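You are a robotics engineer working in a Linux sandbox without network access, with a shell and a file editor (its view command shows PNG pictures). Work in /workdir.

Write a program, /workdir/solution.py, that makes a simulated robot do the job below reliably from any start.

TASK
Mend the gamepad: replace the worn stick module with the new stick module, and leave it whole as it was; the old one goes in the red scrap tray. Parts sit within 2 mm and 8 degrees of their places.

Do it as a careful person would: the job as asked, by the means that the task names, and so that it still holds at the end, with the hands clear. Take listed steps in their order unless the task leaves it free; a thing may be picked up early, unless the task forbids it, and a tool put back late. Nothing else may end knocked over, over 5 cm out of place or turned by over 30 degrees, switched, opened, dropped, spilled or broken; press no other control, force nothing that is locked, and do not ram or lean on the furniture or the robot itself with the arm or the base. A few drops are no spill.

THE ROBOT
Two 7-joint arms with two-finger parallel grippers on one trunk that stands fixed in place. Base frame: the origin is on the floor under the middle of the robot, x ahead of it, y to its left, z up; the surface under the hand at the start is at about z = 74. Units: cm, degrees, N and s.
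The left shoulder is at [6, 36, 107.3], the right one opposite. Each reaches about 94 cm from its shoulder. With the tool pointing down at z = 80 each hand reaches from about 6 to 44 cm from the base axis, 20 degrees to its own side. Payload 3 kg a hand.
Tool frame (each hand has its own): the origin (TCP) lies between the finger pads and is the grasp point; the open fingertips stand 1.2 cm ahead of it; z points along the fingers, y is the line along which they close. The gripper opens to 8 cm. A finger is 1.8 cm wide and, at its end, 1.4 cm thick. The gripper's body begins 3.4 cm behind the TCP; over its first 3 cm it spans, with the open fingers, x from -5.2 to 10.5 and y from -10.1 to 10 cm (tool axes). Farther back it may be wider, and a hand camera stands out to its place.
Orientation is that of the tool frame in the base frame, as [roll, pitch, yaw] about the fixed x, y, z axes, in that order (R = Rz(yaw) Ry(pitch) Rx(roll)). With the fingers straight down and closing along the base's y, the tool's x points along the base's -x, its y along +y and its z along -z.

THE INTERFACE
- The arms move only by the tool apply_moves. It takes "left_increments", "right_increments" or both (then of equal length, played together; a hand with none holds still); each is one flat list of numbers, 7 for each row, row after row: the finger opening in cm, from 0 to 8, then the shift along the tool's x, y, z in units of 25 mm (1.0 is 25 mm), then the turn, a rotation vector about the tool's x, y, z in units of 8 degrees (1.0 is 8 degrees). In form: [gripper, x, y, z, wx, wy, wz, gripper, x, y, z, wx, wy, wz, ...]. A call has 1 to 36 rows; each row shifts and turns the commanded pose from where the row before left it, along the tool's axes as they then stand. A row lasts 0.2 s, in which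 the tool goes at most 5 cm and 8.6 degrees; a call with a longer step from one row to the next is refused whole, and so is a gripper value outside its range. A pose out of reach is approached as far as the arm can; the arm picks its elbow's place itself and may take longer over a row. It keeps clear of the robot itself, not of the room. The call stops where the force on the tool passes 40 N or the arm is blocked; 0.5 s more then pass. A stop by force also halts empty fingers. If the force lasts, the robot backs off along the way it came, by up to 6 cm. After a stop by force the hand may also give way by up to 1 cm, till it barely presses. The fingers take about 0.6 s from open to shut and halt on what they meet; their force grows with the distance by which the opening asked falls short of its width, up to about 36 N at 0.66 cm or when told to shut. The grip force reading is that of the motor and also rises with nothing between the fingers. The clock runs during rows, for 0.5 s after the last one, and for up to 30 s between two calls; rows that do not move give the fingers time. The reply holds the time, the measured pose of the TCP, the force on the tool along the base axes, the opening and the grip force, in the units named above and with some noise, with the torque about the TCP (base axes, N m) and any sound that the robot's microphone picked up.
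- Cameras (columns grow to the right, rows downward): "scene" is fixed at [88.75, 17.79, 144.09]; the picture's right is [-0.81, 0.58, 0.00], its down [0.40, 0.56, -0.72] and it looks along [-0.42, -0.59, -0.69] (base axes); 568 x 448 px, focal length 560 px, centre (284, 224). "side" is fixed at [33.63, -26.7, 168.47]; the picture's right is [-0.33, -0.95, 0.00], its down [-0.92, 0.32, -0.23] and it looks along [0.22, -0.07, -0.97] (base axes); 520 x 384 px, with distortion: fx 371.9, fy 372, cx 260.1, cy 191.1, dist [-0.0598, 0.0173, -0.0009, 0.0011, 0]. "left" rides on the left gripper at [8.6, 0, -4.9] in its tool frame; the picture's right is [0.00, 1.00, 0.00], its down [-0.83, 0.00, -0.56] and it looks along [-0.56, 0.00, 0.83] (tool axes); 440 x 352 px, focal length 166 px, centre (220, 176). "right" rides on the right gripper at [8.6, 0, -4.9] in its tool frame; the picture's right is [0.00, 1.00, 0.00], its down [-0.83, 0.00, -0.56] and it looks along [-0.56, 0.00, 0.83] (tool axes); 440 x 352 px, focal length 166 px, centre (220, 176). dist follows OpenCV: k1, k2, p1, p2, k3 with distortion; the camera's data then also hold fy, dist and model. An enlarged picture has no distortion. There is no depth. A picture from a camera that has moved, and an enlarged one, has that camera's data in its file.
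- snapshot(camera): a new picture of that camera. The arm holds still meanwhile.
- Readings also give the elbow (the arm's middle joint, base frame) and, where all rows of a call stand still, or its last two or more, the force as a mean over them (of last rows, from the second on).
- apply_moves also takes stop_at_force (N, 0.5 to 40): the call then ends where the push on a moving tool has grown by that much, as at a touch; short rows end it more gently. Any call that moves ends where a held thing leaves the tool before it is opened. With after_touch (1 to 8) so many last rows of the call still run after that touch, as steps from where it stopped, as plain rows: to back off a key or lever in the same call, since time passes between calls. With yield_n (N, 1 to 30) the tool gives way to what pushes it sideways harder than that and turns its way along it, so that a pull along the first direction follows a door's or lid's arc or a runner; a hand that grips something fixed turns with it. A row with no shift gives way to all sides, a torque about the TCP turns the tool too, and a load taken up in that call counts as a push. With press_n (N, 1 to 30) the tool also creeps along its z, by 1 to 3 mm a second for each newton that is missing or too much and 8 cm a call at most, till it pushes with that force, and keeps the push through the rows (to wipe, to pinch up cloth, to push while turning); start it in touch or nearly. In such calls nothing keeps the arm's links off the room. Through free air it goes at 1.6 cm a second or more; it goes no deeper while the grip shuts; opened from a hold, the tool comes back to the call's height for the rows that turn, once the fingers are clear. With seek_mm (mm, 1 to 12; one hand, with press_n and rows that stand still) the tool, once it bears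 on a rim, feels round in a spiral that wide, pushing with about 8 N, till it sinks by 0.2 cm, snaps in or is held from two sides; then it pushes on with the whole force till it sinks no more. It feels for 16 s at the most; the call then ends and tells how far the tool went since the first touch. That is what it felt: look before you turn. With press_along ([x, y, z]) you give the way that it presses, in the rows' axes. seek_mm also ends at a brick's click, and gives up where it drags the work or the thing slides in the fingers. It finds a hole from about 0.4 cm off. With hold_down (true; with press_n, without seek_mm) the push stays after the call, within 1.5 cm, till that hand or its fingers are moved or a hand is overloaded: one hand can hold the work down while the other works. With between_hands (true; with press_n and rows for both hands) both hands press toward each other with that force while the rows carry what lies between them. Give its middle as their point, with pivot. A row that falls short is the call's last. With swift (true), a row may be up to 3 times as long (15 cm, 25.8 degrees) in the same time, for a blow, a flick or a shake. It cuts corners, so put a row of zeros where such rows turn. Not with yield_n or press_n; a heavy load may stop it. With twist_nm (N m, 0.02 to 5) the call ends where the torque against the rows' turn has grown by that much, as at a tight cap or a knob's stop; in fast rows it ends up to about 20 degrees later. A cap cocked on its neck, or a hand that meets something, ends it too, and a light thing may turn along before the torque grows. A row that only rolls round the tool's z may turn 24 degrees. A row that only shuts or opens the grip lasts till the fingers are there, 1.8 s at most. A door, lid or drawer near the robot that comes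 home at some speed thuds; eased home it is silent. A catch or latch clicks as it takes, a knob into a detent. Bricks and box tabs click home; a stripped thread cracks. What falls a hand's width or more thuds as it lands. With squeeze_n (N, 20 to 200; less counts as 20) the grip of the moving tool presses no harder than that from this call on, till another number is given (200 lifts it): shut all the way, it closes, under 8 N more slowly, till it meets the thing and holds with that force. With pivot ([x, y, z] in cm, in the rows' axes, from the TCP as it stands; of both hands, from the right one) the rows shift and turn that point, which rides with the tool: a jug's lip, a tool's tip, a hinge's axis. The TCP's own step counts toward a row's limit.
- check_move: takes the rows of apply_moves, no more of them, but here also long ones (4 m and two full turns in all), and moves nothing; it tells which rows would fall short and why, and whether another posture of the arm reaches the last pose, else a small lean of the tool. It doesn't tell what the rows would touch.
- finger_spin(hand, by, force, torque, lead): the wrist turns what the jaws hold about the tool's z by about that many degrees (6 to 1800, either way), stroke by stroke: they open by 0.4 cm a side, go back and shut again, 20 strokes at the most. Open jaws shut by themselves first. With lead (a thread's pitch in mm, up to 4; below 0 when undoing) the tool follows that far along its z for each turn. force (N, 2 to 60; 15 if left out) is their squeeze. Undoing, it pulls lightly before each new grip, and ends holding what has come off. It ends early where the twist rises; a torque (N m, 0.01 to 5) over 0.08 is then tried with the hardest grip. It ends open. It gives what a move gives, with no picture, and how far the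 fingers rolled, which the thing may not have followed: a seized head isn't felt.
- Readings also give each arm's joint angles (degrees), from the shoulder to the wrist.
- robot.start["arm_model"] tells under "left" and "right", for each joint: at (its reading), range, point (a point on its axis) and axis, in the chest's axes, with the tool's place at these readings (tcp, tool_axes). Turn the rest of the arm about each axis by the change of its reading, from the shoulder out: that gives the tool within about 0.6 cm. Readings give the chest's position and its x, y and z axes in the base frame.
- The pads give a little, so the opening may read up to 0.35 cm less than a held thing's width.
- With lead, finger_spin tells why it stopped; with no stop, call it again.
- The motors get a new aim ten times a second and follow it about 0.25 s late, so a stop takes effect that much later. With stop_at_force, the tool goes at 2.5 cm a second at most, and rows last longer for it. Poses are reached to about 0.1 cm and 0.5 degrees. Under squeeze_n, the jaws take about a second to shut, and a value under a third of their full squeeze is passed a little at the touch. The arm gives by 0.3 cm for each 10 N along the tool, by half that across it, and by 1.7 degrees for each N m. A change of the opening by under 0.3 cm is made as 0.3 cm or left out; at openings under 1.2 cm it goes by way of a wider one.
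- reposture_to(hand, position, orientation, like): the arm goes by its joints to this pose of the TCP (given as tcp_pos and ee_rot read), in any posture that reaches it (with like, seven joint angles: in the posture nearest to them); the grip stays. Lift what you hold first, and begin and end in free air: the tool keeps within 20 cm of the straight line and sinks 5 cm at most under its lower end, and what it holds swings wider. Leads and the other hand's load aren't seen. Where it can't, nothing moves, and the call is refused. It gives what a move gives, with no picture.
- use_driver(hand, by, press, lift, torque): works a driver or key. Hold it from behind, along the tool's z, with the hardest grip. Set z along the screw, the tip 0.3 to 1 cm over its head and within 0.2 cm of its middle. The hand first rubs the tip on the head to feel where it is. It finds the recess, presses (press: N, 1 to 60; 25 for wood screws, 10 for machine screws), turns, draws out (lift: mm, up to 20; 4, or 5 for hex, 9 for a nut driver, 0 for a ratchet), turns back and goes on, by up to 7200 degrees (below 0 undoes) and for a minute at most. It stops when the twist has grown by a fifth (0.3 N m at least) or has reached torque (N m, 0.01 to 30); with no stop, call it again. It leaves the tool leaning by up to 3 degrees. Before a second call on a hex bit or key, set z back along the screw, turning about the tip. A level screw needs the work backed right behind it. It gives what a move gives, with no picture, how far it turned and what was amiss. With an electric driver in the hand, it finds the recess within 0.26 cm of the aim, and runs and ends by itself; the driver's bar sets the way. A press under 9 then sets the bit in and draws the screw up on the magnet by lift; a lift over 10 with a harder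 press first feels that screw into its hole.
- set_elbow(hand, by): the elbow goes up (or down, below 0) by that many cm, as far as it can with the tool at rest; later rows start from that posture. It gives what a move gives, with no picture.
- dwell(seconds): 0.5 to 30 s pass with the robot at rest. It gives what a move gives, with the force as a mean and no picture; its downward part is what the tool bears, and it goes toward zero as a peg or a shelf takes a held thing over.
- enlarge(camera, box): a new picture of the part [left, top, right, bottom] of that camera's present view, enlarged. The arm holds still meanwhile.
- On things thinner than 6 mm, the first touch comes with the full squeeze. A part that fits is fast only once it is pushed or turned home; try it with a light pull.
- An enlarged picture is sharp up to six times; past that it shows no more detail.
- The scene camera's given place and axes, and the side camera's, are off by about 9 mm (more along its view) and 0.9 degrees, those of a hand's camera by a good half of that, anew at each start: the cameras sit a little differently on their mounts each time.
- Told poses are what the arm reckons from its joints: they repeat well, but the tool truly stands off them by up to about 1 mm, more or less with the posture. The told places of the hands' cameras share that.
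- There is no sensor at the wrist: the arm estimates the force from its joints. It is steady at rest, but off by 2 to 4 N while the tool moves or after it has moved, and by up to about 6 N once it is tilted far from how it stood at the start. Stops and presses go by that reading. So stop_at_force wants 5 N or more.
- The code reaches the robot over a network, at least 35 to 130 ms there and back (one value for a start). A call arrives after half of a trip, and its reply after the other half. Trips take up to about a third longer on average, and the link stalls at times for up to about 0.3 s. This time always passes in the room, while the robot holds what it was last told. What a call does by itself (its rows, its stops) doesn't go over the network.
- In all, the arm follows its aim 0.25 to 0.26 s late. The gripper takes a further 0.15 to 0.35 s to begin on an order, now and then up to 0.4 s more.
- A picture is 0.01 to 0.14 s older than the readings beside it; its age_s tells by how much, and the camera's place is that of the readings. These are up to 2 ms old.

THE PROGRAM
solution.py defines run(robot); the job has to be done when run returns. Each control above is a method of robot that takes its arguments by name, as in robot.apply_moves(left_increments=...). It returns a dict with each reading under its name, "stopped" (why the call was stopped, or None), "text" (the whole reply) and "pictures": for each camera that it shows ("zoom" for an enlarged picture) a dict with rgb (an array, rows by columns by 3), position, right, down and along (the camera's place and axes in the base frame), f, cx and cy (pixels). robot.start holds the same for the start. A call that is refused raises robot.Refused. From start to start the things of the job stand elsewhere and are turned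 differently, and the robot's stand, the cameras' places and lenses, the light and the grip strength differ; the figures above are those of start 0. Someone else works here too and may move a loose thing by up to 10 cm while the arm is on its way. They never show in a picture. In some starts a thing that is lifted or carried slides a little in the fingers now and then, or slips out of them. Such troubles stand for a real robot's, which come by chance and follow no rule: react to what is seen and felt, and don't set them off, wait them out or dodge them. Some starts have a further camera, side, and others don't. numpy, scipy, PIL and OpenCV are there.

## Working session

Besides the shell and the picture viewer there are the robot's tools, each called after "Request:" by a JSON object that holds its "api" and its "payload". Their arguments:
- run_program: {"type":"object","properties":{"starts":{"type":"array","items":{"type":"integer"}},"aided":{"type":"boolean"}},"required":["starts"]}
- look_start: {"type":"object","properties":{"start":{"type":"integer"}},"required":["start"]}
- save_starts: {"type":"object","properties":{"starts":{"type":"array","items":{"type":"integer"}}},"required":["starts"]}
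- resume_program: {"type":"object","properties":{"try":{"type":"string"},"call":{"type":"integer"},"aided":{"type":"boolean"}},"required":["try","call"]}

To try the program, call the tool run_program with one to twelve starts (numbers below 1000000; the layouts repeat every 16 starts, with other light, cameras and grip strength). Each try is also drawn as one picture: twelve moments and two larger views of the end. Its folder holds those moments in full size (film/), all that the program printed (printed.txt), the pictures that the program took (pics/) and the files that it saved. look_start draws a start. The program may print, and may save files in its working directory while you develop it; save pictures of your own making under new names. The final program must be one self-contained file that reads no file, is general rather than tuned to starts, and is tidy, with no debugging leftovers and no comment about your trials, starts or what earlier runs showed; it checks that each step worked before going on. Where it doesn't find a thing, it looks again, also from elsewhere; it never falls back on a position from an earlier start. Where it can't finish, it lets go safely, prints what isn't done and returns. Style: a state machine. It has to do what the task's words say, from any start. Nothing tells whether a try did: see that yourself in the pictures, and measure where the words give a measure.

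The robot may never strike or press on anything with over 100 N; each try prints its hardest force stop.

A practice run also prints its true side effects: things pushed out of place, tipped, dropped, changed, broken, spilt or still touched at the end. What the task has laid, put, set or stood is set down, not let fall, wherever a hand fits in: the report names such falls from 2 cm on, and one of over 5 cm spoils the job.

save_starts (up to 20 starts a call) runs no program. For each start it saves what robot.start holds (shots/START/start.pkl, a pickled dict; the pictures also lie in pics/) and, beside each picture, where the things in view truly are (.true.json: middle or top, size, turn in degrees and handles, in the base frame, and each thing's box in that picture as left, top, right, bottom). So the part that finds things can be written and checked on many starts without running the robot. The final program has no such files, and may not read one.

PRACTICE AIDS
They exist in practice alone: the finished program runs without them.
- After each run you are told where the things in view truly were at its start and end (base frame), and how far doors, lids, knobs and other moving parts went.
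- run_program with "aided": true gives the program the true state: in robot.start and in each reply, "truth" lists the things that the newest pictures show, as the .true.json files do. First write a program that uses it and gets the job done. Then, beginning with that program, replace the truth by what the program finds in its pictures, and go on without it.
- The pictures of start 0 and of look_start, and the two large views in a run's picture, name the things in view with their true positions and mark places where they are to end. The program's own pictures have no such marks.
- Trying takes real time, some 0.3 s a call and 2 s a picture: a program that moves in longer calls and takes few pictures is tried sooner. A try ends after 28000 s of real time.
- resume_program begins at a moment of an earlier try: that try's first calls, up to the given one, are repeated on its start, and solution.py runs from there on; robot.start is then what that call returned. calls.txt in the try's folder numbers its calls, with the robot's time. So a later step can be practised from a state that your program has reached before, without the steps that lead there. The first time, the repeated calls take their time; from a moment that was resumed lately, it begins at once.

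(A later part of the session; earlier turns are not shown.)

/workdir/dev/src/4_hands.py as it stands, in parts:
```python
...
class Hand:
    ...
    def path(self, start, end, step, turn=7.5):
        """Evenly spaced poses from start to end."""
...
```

Request:
{"api": "run_program", "payload": {"starts": [92,93,94,95,96,97,98,99,100,101,102,103], "aided": false}}

```text
start 92: the program ran to its end; ended at 834 s after 621 calls; force stops 0; side effects: none; picture: runs/081_start92/film.png
truly, at the start (base frame, cm): gamepad shell middle [59.3, -24.1, 75.9], turned -97.0 degrees; stick module middle [48.1, -5.4, 76.0], turned -119.0 degrees; faceplate middle [61.3, -24.3, 76.8], turned -97.0 degrees; thumb cap middle [60.6, -22.3, 78.1], turned -97.0 degrees; thumb cap middle [60.2, -26.1, 78.1], turned -97.0 degrees; direction disc middle [62.4, -19.6, 77.7], turned -97.0 degrees; red scrap tray top [42.9, -28.2, 74.4], turned -121.0 degrees; red scrap tray middle [42.9, -28.2, 75.0], turned 59.0 degrees; blue plug middle [47.4, 2.6, 74.6], turned -90.0 degrees; blue lead middle [36.2, 5.0, 74.3]; blue plug middle [47.4, 7.4, 74.6], turned -90.0 degrees; orange plug middle [47.4, 13.6, 74.5], turned -90.0 degrees; pink parts holder middle [48.1, -5.4, 74.5], turned -119.0 degrees; orange lead middle [36.2, 16.0, 74.3]; orange plug middle [47.4, 18.4, 74.5], turned -90.0 degrees; green plug middle [47.7, 24.6, 74.6], turned -90.0 degrees
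truly, at the end (base frame, cm): gamepad shell middle [59.6, -24.7, 75.9], turned -97.0 degrees; stick module middle [60.9, -22.9, 76.8], turned -97.0 degrees; faceplate middle [61.5, -24.9, 76.8], turned -97.0 degrees; thumb cap middle [60.9, -22.9, 78.1], turned -98.0 degrees; thumb cap middle [60.4, -26.7, 78.1], turned -97.0 degrees; direction disc middle [62.7, -20.2, 77.7], turned -97.0 degrees; worn stick module middle [42.8, -28.2, 75.8], turned -93.0 degrees; red scrap tray top [42.9, -28.2, 74.4], turned -121.0 degrees; gamepad leaflet middle [80.2, -29.0, 87.3], turned -91.0 degrees; red scrap tray middle [42.9, -28.2, 75.0], turned 59.0 degrees; green lead middle [36.2, 27.0, 74.3]; pink parts holder middle [48.1, -5.4, 74.5], turned -119.0 degrees; lens brush middle [37.0, 49.0, 78.4], turned -90.0 degrees; orange lead middle [36.2, 16.0, 74.3]; green plug middle [47.7, 29.4, 74.6], turned -90.0 degrees; green plug middle [47.7, 24.6, 74.6], turned -90.0 degrees
take_up: the direction disc has been moved

start 93: the program ran to its end; ended at 812 s after 558 calls; force stops 0; side effects: none; picture: runs/081_start93/film.png
truly, at the start (base frame, cm): gamepad shell middle [42.2, -33.7, 75.9], turned -98.0 degrees; stick module middle [44.3, -15.0, 76.0], turned -115.0 degrees; faceplate middle [44.2, -34.0, 76.8], turned -98.0 degrees; thumb cap middle [43.6, -32.0, 78.1], turned -98.0 degrees; thumb cap middle [43.1, -35.8, 78.1], turned -98.0 degrees; direction disc middle [45.4, -29.3, 77.7], turned -98.0 degrees; red scrap tray top [57.4, -23.0, 74.4], turned 83.0 degrees; pink parts holder middle [44.3, -15.0, 74.5], turned -115.0 degrees; blue plug middle [47.4, 2.6, 74.6], turned -90.0 degrees; blue lead middle [36.2, 5.0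, 74.3]; blue plug middle [47.4, 7.4, 74.6], turned -90.0 degrees; orange plug middle [47.4, 13.6, 74.5], turned -90.0 degrees; red scrap tray middle [57.4, -23.0, 75.0], turned -97.0 degrees; orange lead middle [36.2, 16.0, 74.3]; orange plug middle [47.4, 18.4, 74.5], turned -90.0 degrees; green plug middle [47.7, 24.6, 74.6], turned -90.0 degrees
truly, at the end (base frame, cm): gamepad shell middle [42.3, -33.4, 75.9], turned -98.0 degrees; stick module middle [43.6, -31.7, 76.8], turned -98.0 degrees; faceplate middle [44.2, -33.7, 76.8], turned -98.0 degrees; thumb cap middle [43.6, -31.7, 78.1], turned -97.0 degrees; thumb cap middle [43.1, -35.4, 78.1], turned -97.0 degrees; direction disc middle [45.5, -29.0, 77.7], turned -96.0 degrees; worn stick module middle [57.4, -22.8, 75.8], turned -98.0 degrees; red scrap tray top [57.4, -23.0, 74.4], turned 83.0 degrees; red scrap tray middle [57.4, -23.0, 75.0], turned -97.0 degrees; pink parts holder middle [44.3, -15.0, 74.5], turned -115.0 degrees; green lead middle [36.2, 27.0, 74.3]; lens brush middle [37.0, 49.0, 78.4], turned -90.0 degrees; orange lead middle [36.2, 16.0, 74.3]; green plug middle [47.7, 29.4, 74.6], turned -90.0 degrees; green plug middle [47.7, 24.6, 74.6], turned -90.0 degrees; small spray bottle middle [44.0, 49.5, 79.3], turned -90.0 degrees

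start 94: the program ran to its end; ended at 896 s after 640 calls; force stops 0; side effects: none; picture: runs/081_start94/film.png
truly, at the start (base frame, cm): gamepad shell middle [72.4, -28.4, 75.9], turned -89.0 degrees; stick module middle [63.0, -12.0, 76.0], turned -93.0 degrees; faceplate middle [74.4, -28.4, 76.8], turned -89.0 degrees; thumb cap middle [73.4, -26.5, 78.1], turned -89.0 degrees; thumb cap middle [73.5, -30.3, 78.1], turned -89.0 degrees; direction disc middle [74.9, -23.6, 77.7], turned -89.0 degrees; red scrap tray top [56.4, -23.2, 74.4], turned 159.0 degrees; blue lead middle [46.2, 0.0, 74.3]; orange lead middle [46.2, 11.0, 74.3]; blue plug middle [57.4, 2.4, 74.6], turned -90.0 degrees; orange plug middle [57.4, 8.6, 74.5], turned -90.0 degrees; blue plug middle [57.4, -2.4, 74.6], turned -90.0 degrees; orange plug middle [57.4, 13.4, 74.5], turned -90.0 degrees; green plug middle [57.7, 19.6, 74.6], turned -90.0 degrees; green lead middle [46.2, 22.0, 74.3]; pink parts holder middle [63.0, -12.0, 74.5], turned -93.0 degrees
truly, at the end (base frame, cm): gamepad shell middle [72.3, -27.9, 75.9], turned -87.0 degrees; stick module middle [73.3, -26.0, 76.8], turned -88.0 degrees; faceplate middle [74.3, -27.8, 76.8], turned -87.0 degrees; thumb cap middle [73.3, -26.0, 78.1], turned -87.0 degrees; thumb cap middle [73.5, -29.8, 78.1], turned -87.0 degrees; direction disc middle [74.6, -23.0, 77.7], turned -111.0 degrees; worn stick module middle [56.3, -23.1, 75.8], turned -90.0 degrees; red scrap tray top [56.5, -23.0, 74.4], turned 160.0 degrees; gamepad leaflet middle [92.3, -31.8, 87.3], turned -88.0 degrees; red scrap tray middle [56.5, -23.0, 75.0], turned -20.0 degrees; pink parts holder middle [63.0, -12.0, 74.5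], turned -93.0 degrees; lens brush middle [47.0, 44.0, 78.4], turned -90.0 degrees; green lead middle [46.2, 22.0, 74.3]; blue plug middle [57.4, -2.4, 74.6], turned -90.0 degrees; small spray bottle middle [54.0, 44.5, 79.3], turned -90.0 degrees; orange lead middle [46.2, 11.0, 74.3]

start 95: the program ran to its end; ended at 834 s after 588 calls; force stops 0; side effects: none; picture: runs/081_start95/film.png
truly, at the start (base frame, cm): gamepad shell middle [51.7, -30.5, 75.9], turned -117.0 degrees; stick module middle [57.0, -14.7, 76.0], turned -91.0 degrees; faceplate middle [53.4, -31.4, 76.8], turned -117.0 degrees; thumb cap middle [53.5, -29.3, 78.1], turned -117.0 degrees; thumb cap middle [51.8, -32.7, 78.1], turned -117.0 degrees; direction disc middle [56.2, -27.5, 77.7], turned -117.0 degrees; red scrap tray top [45.0, -9.5, 74.4], turned 90.0 degrees; blue plug middle [47.4, 2.6, 74.6], turned -90.0 degrees; red scrap tray middle [45.0, -9.5, 75.0], turned -90.0 degrees; blue plug middle [47.4, 7.4, 74.6], turned -90.0 degrees; pink parts holder middle [57.0, -14.7, 74.5], turned -91.0 degrees; blue lead middle [36.2, 5.0, 74.3]; orange plug middle [47.4, 13.6, 74.5], turned -90.0 degrees; orange plug middle [47.4, 18.4, 74.5], turned -90.0 degrees; orange lead middle [36.2, 16.0, 74.3]; green plug middle [47.7, 24.6, 74.6], turned -90.0 degrees
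truly, at the end (base frame, cm): gamepad shell middle [51.6, -30.3, 75.9], turned -118.0 degrees; stick module middle [53.5, -29.1, 76.8], turned -117.0 degrees; faceplate middle [53.4, -31.2, 76.8], turned -118.0 degrees; thumb cap middle [53.5, -29.1, 78.1], turned -119.0 degrees; thumb cap middle [51.7, -32.5, 78.1], turned -118.0 degrees; direction disc middle [56.2, -27.3, 77.7], turned -119.0 degrees; worn stick module middle [45.2, -9.3, 75.8], turned -122.0 degrees; red scrap tray top [45.0, -9.5, 74.4], turned 90.0 degrees; pink parts holder middle [57.0, -14.7, 74.5], turned -91.0 degrees; gamepad leaflet middle [81.3, -29.8, 87.3], turned -93.0 degrees; green lead middle [36.2, 27.0, 74.3]; red scrap tray middle [45.0, -9.5, 75.0], turned -90.0 degrees; lens brush middle [37.0, 49.0, 78.4], turned -90.0 degrees; orange lead middle [36.2, 16.0, 74.3]; green plug middle [47.7, 29.4, 74.6], turned -90.0 degrees; small spray bottle middle [44.0, 49.5, 79.3], turned -90.0 degrees

start 96: the program ran to its end; ended at 797 s after 587 calls; force stops 0; side effects: none; picture: runs/081_start96/film.png
truly, at the start (base frame, cm): gamepad shell middle [48.5, -26.6, 75.9], turned -104.0 degrees; stick module middle [60.9, -18.2, 76.0], turned -112.0 degrees; faceplate middle [50.5, -27.1, 76.8], turned -104.0 degrees; thumb cap middle [50.0, -25.0, 78.1], turned -104.0 degrees; thumb cap middle [49.1, -28.7, 78.1], turned -104.0 degrees; direction disc middle [52.2, -22.6, 77.7], turned -104.0 degrees; red scrap tray top [65.8, -31.8, 74.4], turned 56.0 degrees; blue plug middle [52.4, -2.4, 74.6], turned -90.0 degrees; blue plug middle [52.4, 2.4, 74.6], turned -90.0 degrees; blue lead middle [41.2, 0.0, 74.3]; orange plug middle [52.4,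 8.6, 74.5], turned -90.0 degrees; pink parts holder middle [60.9, -18.2, 74.5], turned -112.0 degrees; orange lead middle [41.2, 11.0, 74.3]; orange plug middle [52.4, 13.4, 74.5], turned -90.0 degrees; green plug middle [52.7, 19.6, 74.6], turned -90.0 degrees; green lead middle [41.2, 22.0, 74.3]
truly, at the end (base frame, cm): gamepad shell middle [48.5, -26.6, 75.9], turned -104.0 degrees; stick module middle [50.0, -25.1, 76.8], turned -105.0 degrees; faceplate middle [50.4, -27.1, 76.8], turned -105.0 degrees; thumb cap middle [50.0, -25.1, 78.1], turned -104.0 degrees; thumb cap middle [49.1, -28.8, 78.1], turned -104.0 degrees; direction disc middle [52.2, -22.6, 77.7], turned -105.0 degrees; worn stick module middle [65.7, -31.9, 75.8], turned -93.0 degrees; red scrap tray top [65.8, -31.8, 74.4], turned 56.0 degrees; pink parts holder middle [60.9, -18.2, 74.5], turned -112.0 degrees; red scrap tray middle [65.8, -31.8, 75.0], turned -124.0 degrees; lens brush middle [42.0, 44.0, 78.4], turned -90.0 degrees; blue plug middle [52.4, -2.4, 74.6], turned -90.0 degrees; green lead middle [41.2, 22.0, 74.3]; small spray bottle middle [49.0, 44.5, 79.3], turned -90.0 degrees; gamepad leaflet middle [84.6, -31.9, 87.3], turned -94.0 degrees; blue lead middle [41.2, 0.0, 74.3]

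start 97: the program ran to its end; ended at 839 s after 578 calls; force stops 0; side effects: none; picture: runs/081_start97/film.png
truly, at the start (base frame, cm): gamepad shell middle [57.9, -29.5, 75.9], turned -93.0 degrees; stick module middle [74.2, -14.2, 76.0], turned -85.0 degrees; faceplate middle [59.9, -29.6, 76.8], turned -93.0 degrees; thumb cap middle [59.1, -27.7, 78.1], turned -93.0 degrees; thumb cap middle [58.9, -31.4, 78.1], turned -93.0 degrees; direction disc middle [60.8, -24.8, 77.7], turned -93.0 degrees; red scrap tray top [55.0, -9.5, 74.4], turned 90.0 degrees; blue plug middle [57.4, 2.6, 74.6], turned -90.0 degrees; blue plug middle [57.4, 7.4, 74.6], turned -90.0 degrees; red scrap tray middle [55.0, -9.5, 75.0], turned -90.0 degrees; orange plug middle [57.4, 13.6, 74.5], turned -90.0 degrees; blue lead middle [46.2, 5.0, 74.3]; orange plug middle [57.4, 18.4, 74.5], turned -90.0 degrees; orange lead middle [46.2, 16.0, 74.3]; pink parts holder middle [74.2, -14.2, 74.5], turned -85.0 degrees; green plug middle [57.7, 24.6, 74.6], turned -90.0 degrees
truly, at the end (base frame, cm): gamepad shell middle [57.6, -29.5, 75.9], turned -93.0 degrees; stick module middle [58.7, -27.7, 76.8], turned -93.0 degrees; faceplate middle [59.5, -29.7, 76.8], turned -93.0 degrees; thumb cap middle [58.7, -27.7, 78.1], turned -93.0 degrees; thumb cap middle [58.5, -31.5, 78.1], turned -93.0 degrees; direction disc middle [60.4, -24.9, 77.7], turned -73.0 degrees; worn stick module middle [55.1, -9.3, 75.8], turned -124.0 degrees; red scrap tray top [55.0, -9.5, 74.4], turned 90.0 degrees; red scrap tray middle [55.0, -9.5, 75.0], turned -90.0 degrees; pink parts holder middle [74.2, -14.2, 74.5], turned -85.0 degrees; gamepad leaflet middle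 [90.8, -28.9, 87.3], turned -98.0 degrees; green lead middle [46.2, 27.0, 74.3]; lens brush middle [47.0, 49.0, 78.4], turned -90.0 degrees; orange lead middle [46.2, 16.0, 74.3]; blue plug middle [57.4, 2.6, 74.6], turned -90.0 degrees; small spray bottle middle [54.0, 49.5, 79.3], turned -90.0 degrees
take_off: the right cap did not come off

start 98: the program ran to its end; ended at 823 s after 594 calls; force stops 0; side effects: none; picture: runs/081_start98/film.png
truly, at the start (base frame, cm): gamepad shell middle [60.4, -31.9, 75.9], turned -108.0 degrees; stick module middle [64.2, -17.3, 76.0], turned -109.0 degrees; faceplate middle [62.3, -32.5, 76.8], turned -108.0 degrees; thumb cap middle [62.1, -30.4, 78.1], turned -108.0 degrees; thumb cap middle [60.8, -34.0, 78.1], turned -108.0 degrees; direction disc middle [64.4, -28.1, 77.7], turned -108.0 degrees; red scrap tray top [52.0, -13.0, 74.4], turned 16.0 degrees; blue plug middle [52.4, 2.6, 74.6], turned -90.0 degrees; blue plug middle [52.4, 7.4, 74.6], turned -90.0 degrees; red scrap tray middle [52.0, -13.0, 75.0], turned -164.0 degrees; blue lead middle [41.2, 5.0, 74.3]; orange plug middle [52.4, 13.6, 74.5], turned -90.0 degrees; orange lead middle [41.2, 16.0, 74.3]; orange plug middle [52.4, 18.4, 74.5], turned -90.0 degrees; pink parts holder middle [64.2, -17.3, 74.5], turned -109.0 degrees; green plug middle [52.7, 24.6, 74.6], turned -90.0 degrees
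truly, at the end (base frame, cm): gamepad shell middle [60.9, -32.1, 75.9], turned -110.0 degrees; stick module middle [62.6, -30.7, 76.8], turned -109.0 degrees; faceplate middle [62.8, -32.8, 76.8], turned -110.0 degrees; thumb cap middle [62.6, -30.7, 78.1], turned -110.0 degrees; thumb cap middle [61.3, -34.2, 78.1], turned -110.0 degrees; direction disc middle [65.0, -28.5, 77.7], turned -110.0 degrees; worn stick module middle [52.0, -13.0, 75.8], turned -93.0 degrees; red scrap tray top [52.0, -13.0, 74.4], turned 16.0 degrees; pink parts holder middle [64.1, -17.3, 74.5], turned -109.0 degrees; gamepad leaflet middle [86.9, -27.4, 87.3], turned -94.0 degrees; red scrap tray middle [52.0, -13.0, 75.0], turned -164.0 degrees; green lead middle [41.2, 27.0, 74.3]; lens brush middle [42.0, 49.0, 78.4], turned -90.0 degrees; orange lead middle [41.2, 16.0, 74.3]; small spray bottle middle [49.0, 49.5, 79.3], turned -90.0 degrees; green plug middle [52.7, 29.4, 74.6], turned -90.0 degrees

start 99: the program ran to its end; ended at 856 s after 614 calls; force stops 0; side effects: none; picture: runs/081_start99/film.png
truly, at the start (base frame, cm): gamepad shell middle [67.4, -40.4, 75.9], turned -100.0 degrees; stick module middle [71.1, -18.0, 76.0], turned -96.0 degrees; faceplate middle [69.4, -40.7, 76.8], turned -100.0 degrees; thumb cap middle [68.8, -38.7, 78.1], turned -100.0 degrees; thumb cap middle [68.2, -42.4, 78.1], turned -100.0 degrees; direction disc middle [70.8, -36.1, 77.7], turned -100.0 degrees; red scrap tray top [59.5, -19.1, 74.4], turned -149.0 degrees; blue lead middle [51.2, 0.0, 74.3]; blue plug middle [62.4, -2.4, 74.6], turned -90.0 degrees; blue plug middle [62.4, 2.4, 74.6], turned -90.0 degrees; red scrap tray middle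 [59.5, -19.1, 75.0], turned 31.0 degrees; orange lead middle [51.2, 11.0, 74.3]; orange plug middle [62.4, 8.6, 74.5], turned -90.0 degrees; orange plug middle [62.4, 13.4, 74.5], turned -90.0 degrees; pink parts holder middle [71.1, -18.0, 74.5], turned -96.0 degrees; green lead middle [51.2, 22.0, 74.3]
truly, at the end (base frame, cm): gamepad shell middle [67.3, -40.3, 75.9], turned -99.0 degrees; stick module middle [68.7, -38.6, 76.8], turned -99.0 degrees; faceplate middle [69.2, -40.6, 76.8], turned -99.0 degrees; thumb cap middle [68.7, -38.6, 78.1], turned -99.0 degrees; thumb cap middle [68.1, -42.3, 78.1], turned -99.0 degrees; direction disc middle [70.6, -35.9, 77.7], turned -99.0 degrees; worn stick module middle [59.6, -18.9, 75.8], turned -99.0 degrees; red scrap tray top [59.5, -19.1, 74.4], turned -149.0 degrees; gamepad leaflet middle [87.5, -35.8, 87.3], turned -91.0 degrees; pink parts holder middle [71.1, -18.0, 74.5], turned -96.0 degrees; red scrap tray middle [59.5, -19.1, 75.0], turned 31.0 degrees; green lead middle [51.2, 22.0, 74.3]; blue plug middle [62.4, -2.4, 74.6], turned -90.0 degrees; small spray bottle middle [59.0, 44.5, 79.3], turned -90.0 degrees; orange lead middle [51.2, 11.0, 74.3]

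start 100: the program ran to its end; ended at 739 s after 538 calls; force stops 0; side effects: none; picture: runs/081_start100/film.png
truly, at the start (base frame, cm): gamepad shell middle [49.1, -36.5, 75.9], turned -90.0 degrees; stick module middle [55.1, -14.4, 76.0], turned -103.0 degrees; faceplate middle [51.1, -36.5, 76.8], turned -90.0 degrees; thumb cap middle [50.2, -34.6, 78.1], turned -90.0 degrees; thumb cap middle [50.2, -38.4, 78.1], turned -90.0 degrees; direction disc middle [51.7, -31.7, 77.7], turned -90.0 degrees; red scrap tray top [45.0, -9.5, 74.4], turned 90.0 degrees; red scrap tray middle [45.0, -9.5, 75.0], turned -90.0 degrees; pink parts holder middle [55.1, -14.4, 74.5], turned -103.0 degrees; blue plug middle [47.4, 2.6, 74.6], turned -90.0 degrees; blue plug middle [47.4, 7.4, 74.6], turned -90.0 degrees; blue lead middle [36.2, 5.0, 74.3]; orange plug middle [47.4, 13.6, 74.5], turned -90.0 degrees; orange plug middle [47.4, 18.4, 74.5], turned -90.0 degrees; orange lead middle [36.2, 16.0, 74.3]; gamepad leaflet middle [82.1, -28.2, 87.3], turned -97.0 degrees
truly, at the end (base frame, cm): gamepad shell middle [48.6, -36.3, 75.9], turned -90.0 degrees; stick module middle [49.7, -34.4, 76.8], turned -90.0 degrees; faceplate middle [50.6, -36.3, 76.8], turned -90.0 degrees; thumb cap middle [49.7, -34.4, 78.1], turned -90.0 degrees; thumb cap middle [49.7, -38.2, 78.1], turned -90.0 degrees; direction disc middle [51.2, -31.5, 77.7], turned -91.0 degrees; worn stick module middle [45.1, -9.3, 75.8], turned -121.0 degrees; red scrap tray top [45.0, -9.5, 74.4], turned 90.0 degrees; pink parts holder middle [55.1, -14.4, 74.5], turned -103.0 degrees; green lead middle [36.2, 27.0, 74.3]; lens brush middle [37.0, 49.0, 78.4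], turned -90.0 degrees; gamepad leaflet middle [82.1, -28.2, 87.3], turned -97.0 degrees; orange lead middle [36.2, 16.0, 74.3]; green plug middle [47.7, 29.4, 74.6], turned -90.0 degrees; red scrap tray middle [45.0, -9.5, 75.0], turned -90.0 degrees; green plug middle [47.7, 24.6, 74.6], turned -90.0 degrees

start 101: the program ran to its end; ended at 893 s after 616 calls; force stops 0; side effects: none; picture: runs/081_start101/film.png
truly, at the start (base frame, cm): gamepad shell middle [68.8, -41.3, 75.9], turned -117.0 degrees; stick module middle [77.6, -25.7, 76.0], turned -71.0 degrees; faceplate middle [70.6, -42.3, 76.8], turned -117.0 degrees; thumb cap middle [70.6, -40.1, 78.1], turned -117.0 degrees; thumb cap middle [68.9, -43.5, 78.1], turned -117.0 degrees; direction disc middle [73.3, -38.2, 77.7], turned -117.0 degrees; red scrap tray top [56.0, -24.2, 74.4], turned 54.0 degrees; blue plug middle [62.4, -2.4, 74.6], turned -90.0 degrees; blue lead middle [51.2, 0.0, 74.3]; red scrap tray middle [56.0, -24.2, 75.0], turned -126.0 degrees; blue plug middle [62.4, 2.4, 74.6], turned -90.0 degrees; orange plug middle [62.4, 8.6, 74.5], turned -90.0 degrees; orange lead middle [51.2, 11.0, 74.3]; orange plug middle [62.4, 13.4, 74.5], turned -90.0 degrees; pink parts holder middle [77.6, -25.7, 74.5], turned -71.0 degrees
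truly, at the end (base frame, cm): gamepad shell middle [68.9, -41.5, 75.9], turned -117.0 degrees; stick module middle [70.7, -40.3, 76.8], turned -117.0 degrees; faceplate middle [70.6, -42.4, 76.8], turned -117.0 degrees; thumb cap middle [70.7, -40.3, 78.1], turned -117.0 degrees; thumb cap middle [68.9, -43.6, 78.1], turned -117.0 degrees; direction disc middle [73.4, -38.4, 77.7], turned -119.0 degrees; worn stick module middle [55.9, -24.3, 75.8], turned -93.0 degrees; red scrap tray top [56.0, -24.2, 74.4], turned 54.0 degrees; gamepad leaflet middle [95.2, -33.9, 87.3], turned -98.0 degrees; pink parts holder middle [77.6, -25.7, 74.5], turned -71.0 degrees; red scrap tray middle [56.0, -24.2, 75.0], turned -126.0 degrees; green lead middle [51.2, 22.0, 74.3]; small spray bottle middle [59.0, 44.5, 79.3], turned -90.0 degrees; orange lead middle [51.2, 11.0, 74.3]

start 102: the program ran to its end; ended at 793 s after 542 calls; force stops 0; side effects: none; picture: runs/081_start102/film.png
truly, at the start (base frame, cm): gamepad shell middle [50.8, -35.6, 75.9], turned -84.0 degrees; stick module middle [47.8, -9.2, 76.0], turned -75.0 degrees; faceplate middle [52.8, -35.4, 76.8], turned -84.0 degrees; thumb cap middle [51.7, -33.6, 78.1], turned -84.0 degrees; thumb cap middle [52.1, -37.3, 78.1], turned -84.0 degrees; direction disc middle [52.9, -30.5, 77.7], turned -84.0 degrees; red scrap tray top [53.4, -19.7, 74.4], turned -55.0 degrees; pink parts holder middle [47.8, -9.2, 74.5], turned -75.0 degrees; blue plug middle [47.4, 2.6, 74.6], turned -90.0 degrees; red scrap tray middle [53.4, -19.7, 75.0], turned 125.0 degrees; blue plug middle [47.4, 7.4, 74.6], turned -90.0 degrees; blue lead middle [36.2, 5.0, 74.3]; orange plug middle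 [47.4, 13.6, 74.5], turned -90.0 degrees; gamepad leaflet middle [80.4, -24.6, 87.3], turned -83.0 degrees; orange plug middle [47.4, 18.4, 74.5], turned -90.0 degrees; orange lead middle [36.2, 16.0, 74.3]
truly, at the end (base frame, cm): gamepad shell middle [51.2, -35.7, 75.9], turned -85.0 degrees; stick module middle [52.1, -33.7, 76.8], turned -84.0 degrees; faceplate middle [53.2, -35.5, 76.8], turned -85.0 degrees; thumb cap middle [52.1, -33.7, 78.1], turned -85.0 degrees; thumb cap middle [52.5, -37.4, 78.1], turned -85.0 degrees; direction disc middle [53.3, -30.6, 77.7], turned -85.0 degrees; worn stick module middle [53.5, -19.5, 75.8], turned -84.0 degrees; red scrap tray top [53.4, -19.7, 74.4], turned -55.0 degrees; red scrap tray middle [53.4, -19.7, 75.0], turned 125.0 degrees; gamepad leaflet middle [80.4, -24.6, 87.3], turned -83.0 degrees; green lead middle [36.2, 27.0, 74.3]; lens brush middle [37.0, 49.0, 78.4], turned -90.0 degrees; orange lead middle [36.2, 16.0, 74.3]; pink parts holder middle [47.8, -9.2, 74.5], turned -75.0 degrees; green plug middle [47.7, 29.4, 74.6], turned -90.0 degrees; green plug middle [47.7, 24.6, 74.6], turned -90.0 degrees

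start 103: the program ran to its end; ended at 814 s after 599 calls; force stops 0; side effects: none; picture: runs/081_start103/film.png
truly, at the start (base frame, cm): gamepad shell middle [60.2, -38.6, 75.9], turned -46.0 degrees; stick module middle [66.5, -18.1, 76.0], turned -96.0 degrees; faceplate middle [61.7, -37.2, 76.8], turned -46.0 degrees; thumb cap middle [59.7, -36.4, 78.1], turned -46.0 degrees; thumb cap middle [62.3, -39.2, 78.1], turned -46.0 degrees; direction disc middle [58.8, -33.3, 77.7], turned -46.0 degrees; red scrap tray top [57.4, -15.4, 74.4], turned 92.0 degrees; blue lead middle [46.2, -5.0, 74.3]; blue plug middle [57.4, -2.6, 74.6], turned -90.0 degrees; orange lead middle [46.2, 6.0, 74.3]; blue plug middle [57.5, -7.4, 74.6], turned -90.0 degrees; orange plug middle [57.4, 3.6, 74.5], turned -90.0 degrees; orange plug middle [57.4, 8.4, 74.5], turned -90.0 degrees; red scrap tray middle [57.4, -15.4, 75.0], turned -88.0 degrees; green plug middle [57.7, 14.6, 74.6], turned -90.0 degrees; green lead middle [46.2, 17.0, 74.3]
truly, at the end (base frame, cm): gamepad shell middle [60.1, -38.4, 75.9], turned -46.0 degrees; stick module middle [59.5, -36.3, 76.8], turned -46.0 degrees; faceplate middle [61.5, -37.0, 76.8], turned -46.0 degrees; thumb cap middle [59.5, -36.3, 78.1], turned -46.0 degrees; thumb cap middle [62.2, -39.0, 78.1], turned -46.0 degrees; direction disc middle [58.6, -33.1, 77.7], turned -46.0 degrees; worn stick module middle [57.3, -15.3, 75.8], turned -152.0 degrees; red scrap tray top [57.4, -15.4, 74.4], turned 92.0 degrees; gamepad leaflet middle [87.6, -38.3, 87.3], turned -97.0 degrees; pink parts holder middle [66.5, -18.1, 74.5], turned -96.0 degrees; red scrap tray middle [57.4, -15.4, 75.0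], turned -88.0 degrees; lens brush middle [47.0, 39.0, 78.4], turned -90.0 degrees; small spray bottle middle [54.0, 39.5, 79.3], turned -90.0 degrees; green lead middle [46.2, 17.0, 74.3]; blue plug middle [57.5, -7.4, 74.6], turned -90.0 degrees; blue plug middle [57.4, -2.6, 74.6], turned -90.0 degrees
```

```bash
cd /workdir && ls runs/081_start94 runs/081_start94/pics | head -120 && grep -c . runs/081_start94/calls.txt && tail -30 runs/081_start94/calls.txt | cut -c1-200
```

```text
runs/081_start94:
calls.txt
film
film.png
pics
printed.txt
solution.py

runs/081_start94/pics:
000_left.json
000_left.png
000_right.json
000_right.png
000_scene.json
000_scene.png
000_side.json
000_side.png
007_right.json
007_right.png
012_right.json
012_right.png
015_right.json
015_right.png
031_zoom.json
031_zoom.png
037_zoom.json
037_zoom.png
046_zoom.json
046_zoom.png
050_zoom.json
050_zoom.png
056_zoom.json
056_zoom.png
063_zoom.json
063_zoom.png
072_right.json
072_right.png
084_zoom.json
084_zoom.png
106_zoom.json
106_zoom.png
120_right.json
120_right.png
129_zoom.json
129_zoom.png
142_zoom.json
142_zoom.png
150_zoom.json
150_zoom.png
160_right.json
160_right.png
169_zoom.json
169_zoom.png
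184_zoom.json
184_zoom.png
192_zoom.json
192_zoom.png
199_right.json
199_right.png
213_zoom.json
213_zoom.png
239_zoom.json
239_zoom.png
248_zoom.json
248_zoom.png
257_right.json
257_right.png
268_zoom.json
268_zoom.png
294_zoom.json
294_zoom.png
302_zoom.json
302_zoom.png
309_right.json
309_right.png
315_zoom.json
315_zoom.png
321_right.json
321_right.png
332_zoom.json
332_zoom.png
358_zoom.json
358_zoom.png
375_zoom.json
375_zoom.png
385_right.json
385_right.png
394_zoom.json
394_zoom.png
406_zoom.json
406_zoom.png
413_zoom.json
413_zoom.png
420_right.json
420_right.png
428_zoom.json
428_zoom.png
442_zoom.json
442_zoom.png
443_zoom.json
443_zoom.png
453_zoom.json
453_zoom.png
460_zoom.json
460_zoom.png
468_right.json
468_right.png
474_zoom.json
474_zoom.png
487_zoom.json
487_zoom.png
490_zoom.json
490_zoom.png
504_zoom.json
504_zoom.png
511_right.json
511_right.png
517_zoom.json
517_zoom.png
527_zoom.json
640
611 858.9 s apply_moves
612 859.9 s apply_moves
613 860.7 s apply_moves
614 863.7 s apply_moves
615 866.1 s apply_moves
616 867.4 s apply_moves
617 868.5 s dwell
618 868.5 s enlarge
619 871.5 s apply_moves
620 872.6 s apply_moves
621 874.0 s apply_moves
622 875.3 s apply_moves
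623 876.7 s apply_moves
624 877.7 s reposture_to
625 879.0 s apply_moves
626 880.4 s apply_moves
627 881.4 s dwell
628 881.5 s snapshot
629 883.8 s apply_moves
630 885.2 s apply_moves
631 886.6 s apply_moves
632 888.0 s apply_moves
633 889.1 s apply_moves
634 890.2 s dwell
635 890.2 s enlarge
636 891.1 s apply_moves
637 892.8 s apply_moves
638 893.9 s dwell
639 893.9 s enlarge
640 895.8 s apply_moves
```

View /workdir/runs/081_start94/film.png

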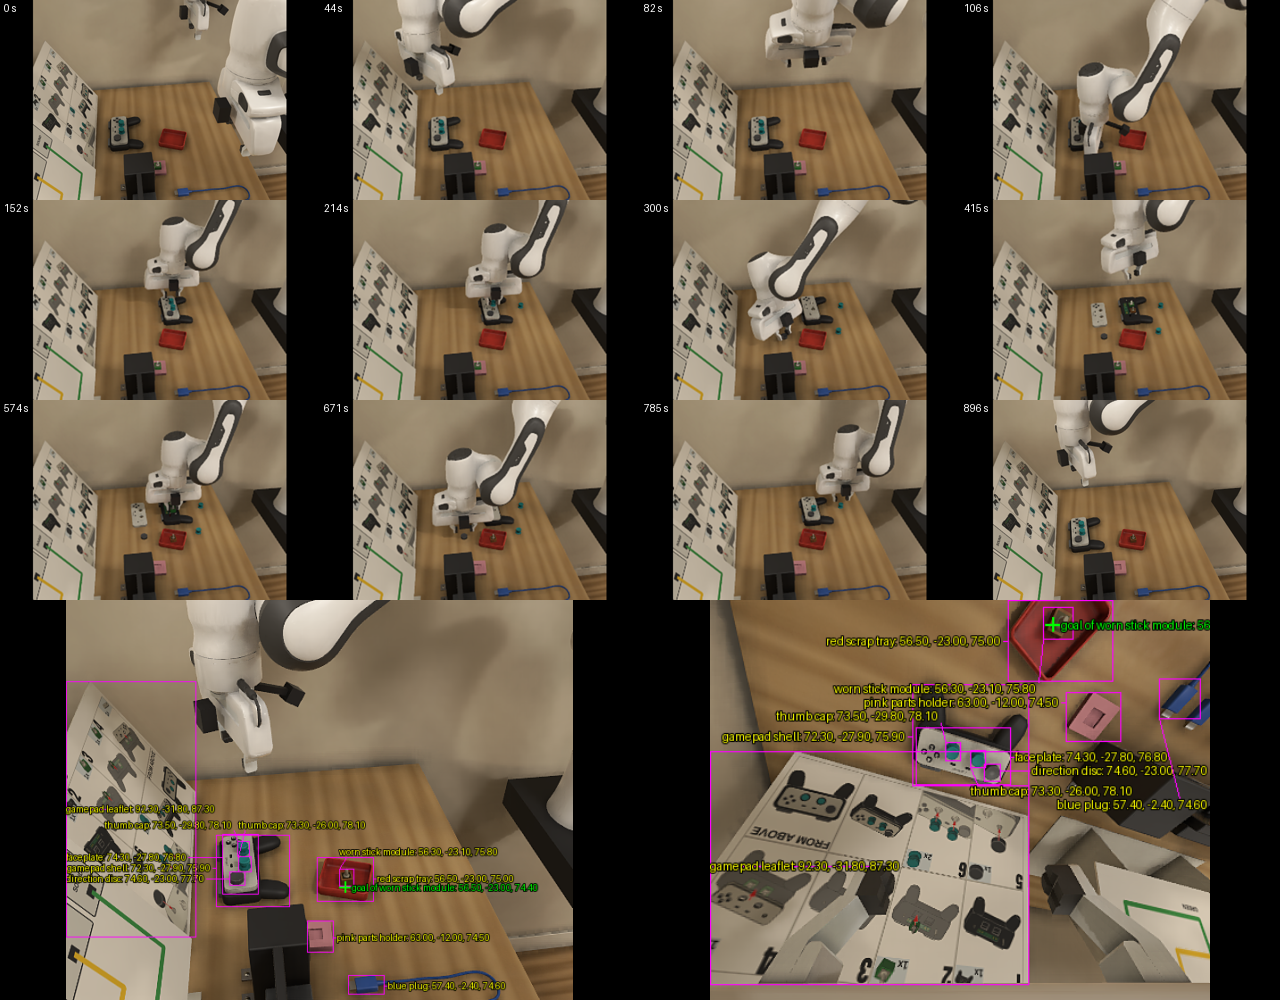

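```bash
cd /workdir && python - <<'E'
from PIL import Image, ImageDraw
import glob
d='runs/081_start94/pics/'
names=['239_zoom','248_zoom','257_right','309_right','321_right','385_right','420_right','468_right','474_zoom','487_zoom','490_zoom','639_zoom']
W=Image.new('RGB',(440*4,352*3))
for k,n in enumerate(names):
    im=Image.open(d+n+'.png').convert('RGB').resize((440,352))
    ImageDraw.Draw(im).text((4,4),n,fill=(255,255,0))
    W.paste(im,(440*(k%4),352*(k//4)))
W.save('dev/m94.png')
E
```

```text
Traceback (most recent call last):
  File "<stdin>", line 7, in <module>
FileNotFoundError: [Errno 2] No such file or directory: 'runs/081_start94/pics/639_zoom.png'
```

View /workdir/dev/m94.png

```text
The path /workdir/dev/m94.png does not exist. Please provide a valid path.
```

```bash
cd /workdir && ls runs/081_start94/pics | tail -8 && python - <<'E'
from PIL import Image, ImageDraw
import glob
d='runs/081_start94/pics/'
names=['213_zoom','248_zoom','257_right','309_right','321_right','385_right','420_right','468_right','474_zoom','487_zoom','490_zoom','504_zoom']
W=Image.new('RGB',(440*4,352*3))
for k,n in enumerate(names):
    im=Image.open(d+n+'.png').convert('RGB').resize((440,352))
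    ImageDraw.Draw(im).text((4,4),n,fill=(255,255,0))
    W.paste(im,(440*(k%4),352*(k//4)))
W.save('dev/m94.png')
E
```

```text
671_zoom.json
671_zoom.png
682_right.json
682_right.png
689_zoom.json
689_zoom.png
693_zoom.json
693_zoom.png
```

View /workdir/dev/m94.png

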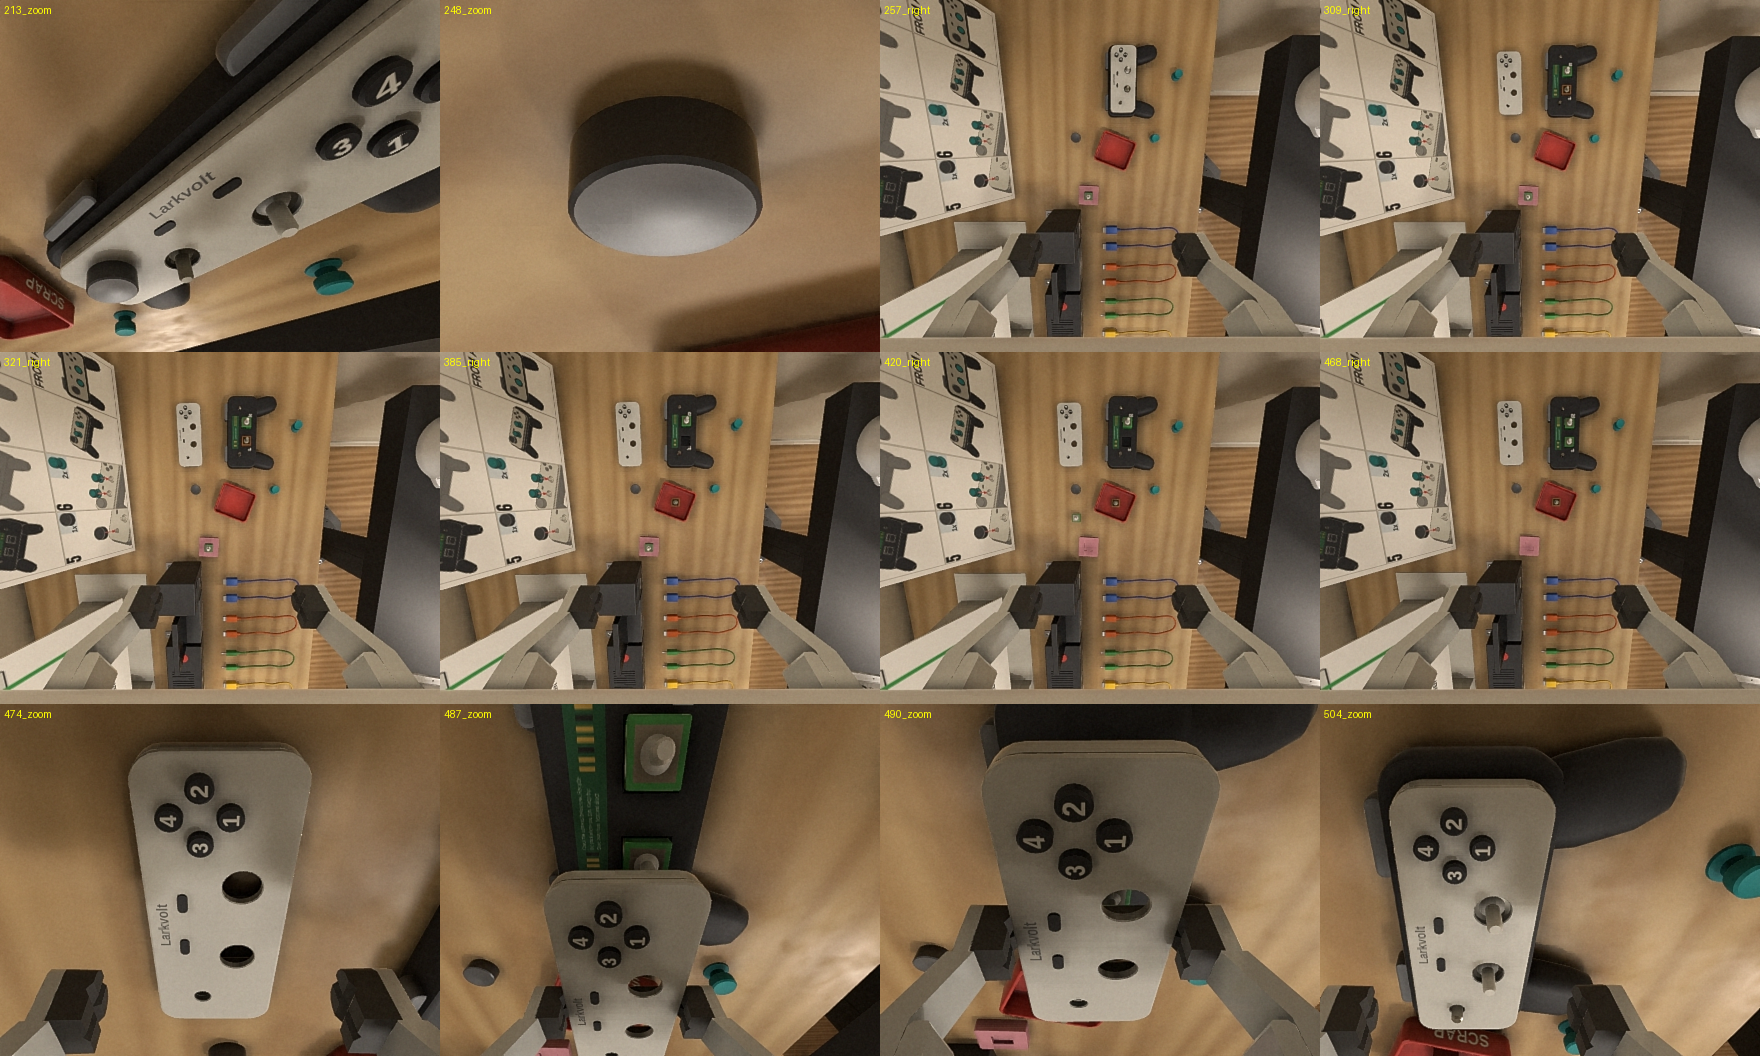

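```bash
cd /workdir && ls runs/081_start94/pics | grep png | awk -F_ '$1>=500' | tr '\n' ' ' && python - <<'E'
from PIL import Image, ImageDraw
import glob,os,json
d='runs/081_start94/pics/'
names=[os.path.basename(f)[:-4] for f in sorted(glob.glob(d+'*.png')) if int(os.path.basename(f)[:3])>=505][:8]
W=Image.new('RGB',(440*4,352*2))
for k,n in enumerate(names):
    im=Image.open(d+n+'.png').convert('RGB').resize((440,352))
    ImageDraw.Draw(im).text((4,4),n,fill=(255,255,0))
    W.paste(im,(440*(k%4),352*(k//4)))
W.save('dev/m94.png')
E
grep -n "def fit" -A75 dev/src/2_vision.py
```

```text
504_zoom.png 511_right.png 517_zoom.png 527_zoom.png 528_zoom.png 537_zoom.png 544_zoom.png 552_right.png 560_zoom.png 573_zoom.png 574_zoom.png 588_zoom.png 596_right.png 605_zoom.png 619_zoom.png 620_zoom.png 632_zoom.png 639_right.png 653_zoom.png 671_zoom.png 682_right.png 689_zoom.png 693_zoom.png 251:    def fit(self, thing, views, spread=ON_TABLE, axes=None, reach=0.7, others=(), calibrate=False):
252-        """The thing's pose that fits the edges best, and the share of each part's outline seen."""
253-        start = thing.pose
254-        axes = start if axes is None else axes
255-        spreads = np.r_[spread, np.array(MOUNT_SPREAD) * calibrate]
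256-        spreads[5] *= thing.symmetry > 0
257-        free = np.flatnonzero(spreads)
258-        state = np.r_[np.zeros(6), self.mount]
259-
260-        def placement(values):
261-            return axes @ twist(values[:6]) @ inverse(axes) @ start
262-
263-        for reach in np.geomspace(reach, 0.09, 7):
264-            here = placement(state)
265-            sightings = []
266-            for view in views:
267-                points, normals, cues, owners = view.outline(thing.solids(here), others)
268-                if len(points):
269-                    scale = view.focal / view.in_camera(points)[:, 2]
270-                    spots = view.project(points)
271-                    shift, clear = view.edges(spots, normals, cues, max(2.5, reach * scale.mean()))
272-                    sightings.append((view, apply(inverse(here), points), normals / scale[:, None],
273-                                      spots + normals * shift[:, None], clear, owners))
274-            if not sightings:
275-                return start, {"all": 0.0}
276-
277-            def misses(values):
278-                there = placement(values)
279-                return np.concatenate([
280-                    ((view.project(apply(there, local), values[6:]) - aims) * ways).sum(1)
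281-                    for view, local, ways, aims, _, _ in sightings])
282-
283-            clear, owners = (np.concatenate([seen[k] for seen in sightings]) for k in (4, 5))
284-            miss = misses(state)
285-            slopes = np.array([(misses(state + 0.01 * np.eye(12)[k]) - miss) / 0.01 for k in free])
286-            prior, step = spreads[free] ** -2.0, np.zeros(len(free))
287-            for _ in range(8):
288-                outlying = (miss + step @ slopes) / max(0.02, reach / 4)
289-                weighted = slopes * clear ** 2 / (1 + outlying ** 2) / EDGE_NOISE ** 2
290-                step = -np.linalg.solve(weighted @ slopes.T + np.diag(prior),
291-                                        weighted @ miss + prior * state[free])
292-            state[free] += step
293-            self.mount = state[6:].copy()
294-        agrees = (clear > 0.4) & (np.abs(misses(state)) < 0.07)
295-        support = {owner: agrees[owners == owner].mean() for owner in set(owners)
296-                   if (owners == owner).sum() > 12}
297-        return placement(state), {**support, "all": agrees.sum() / max(len(agrees), 40)}
```

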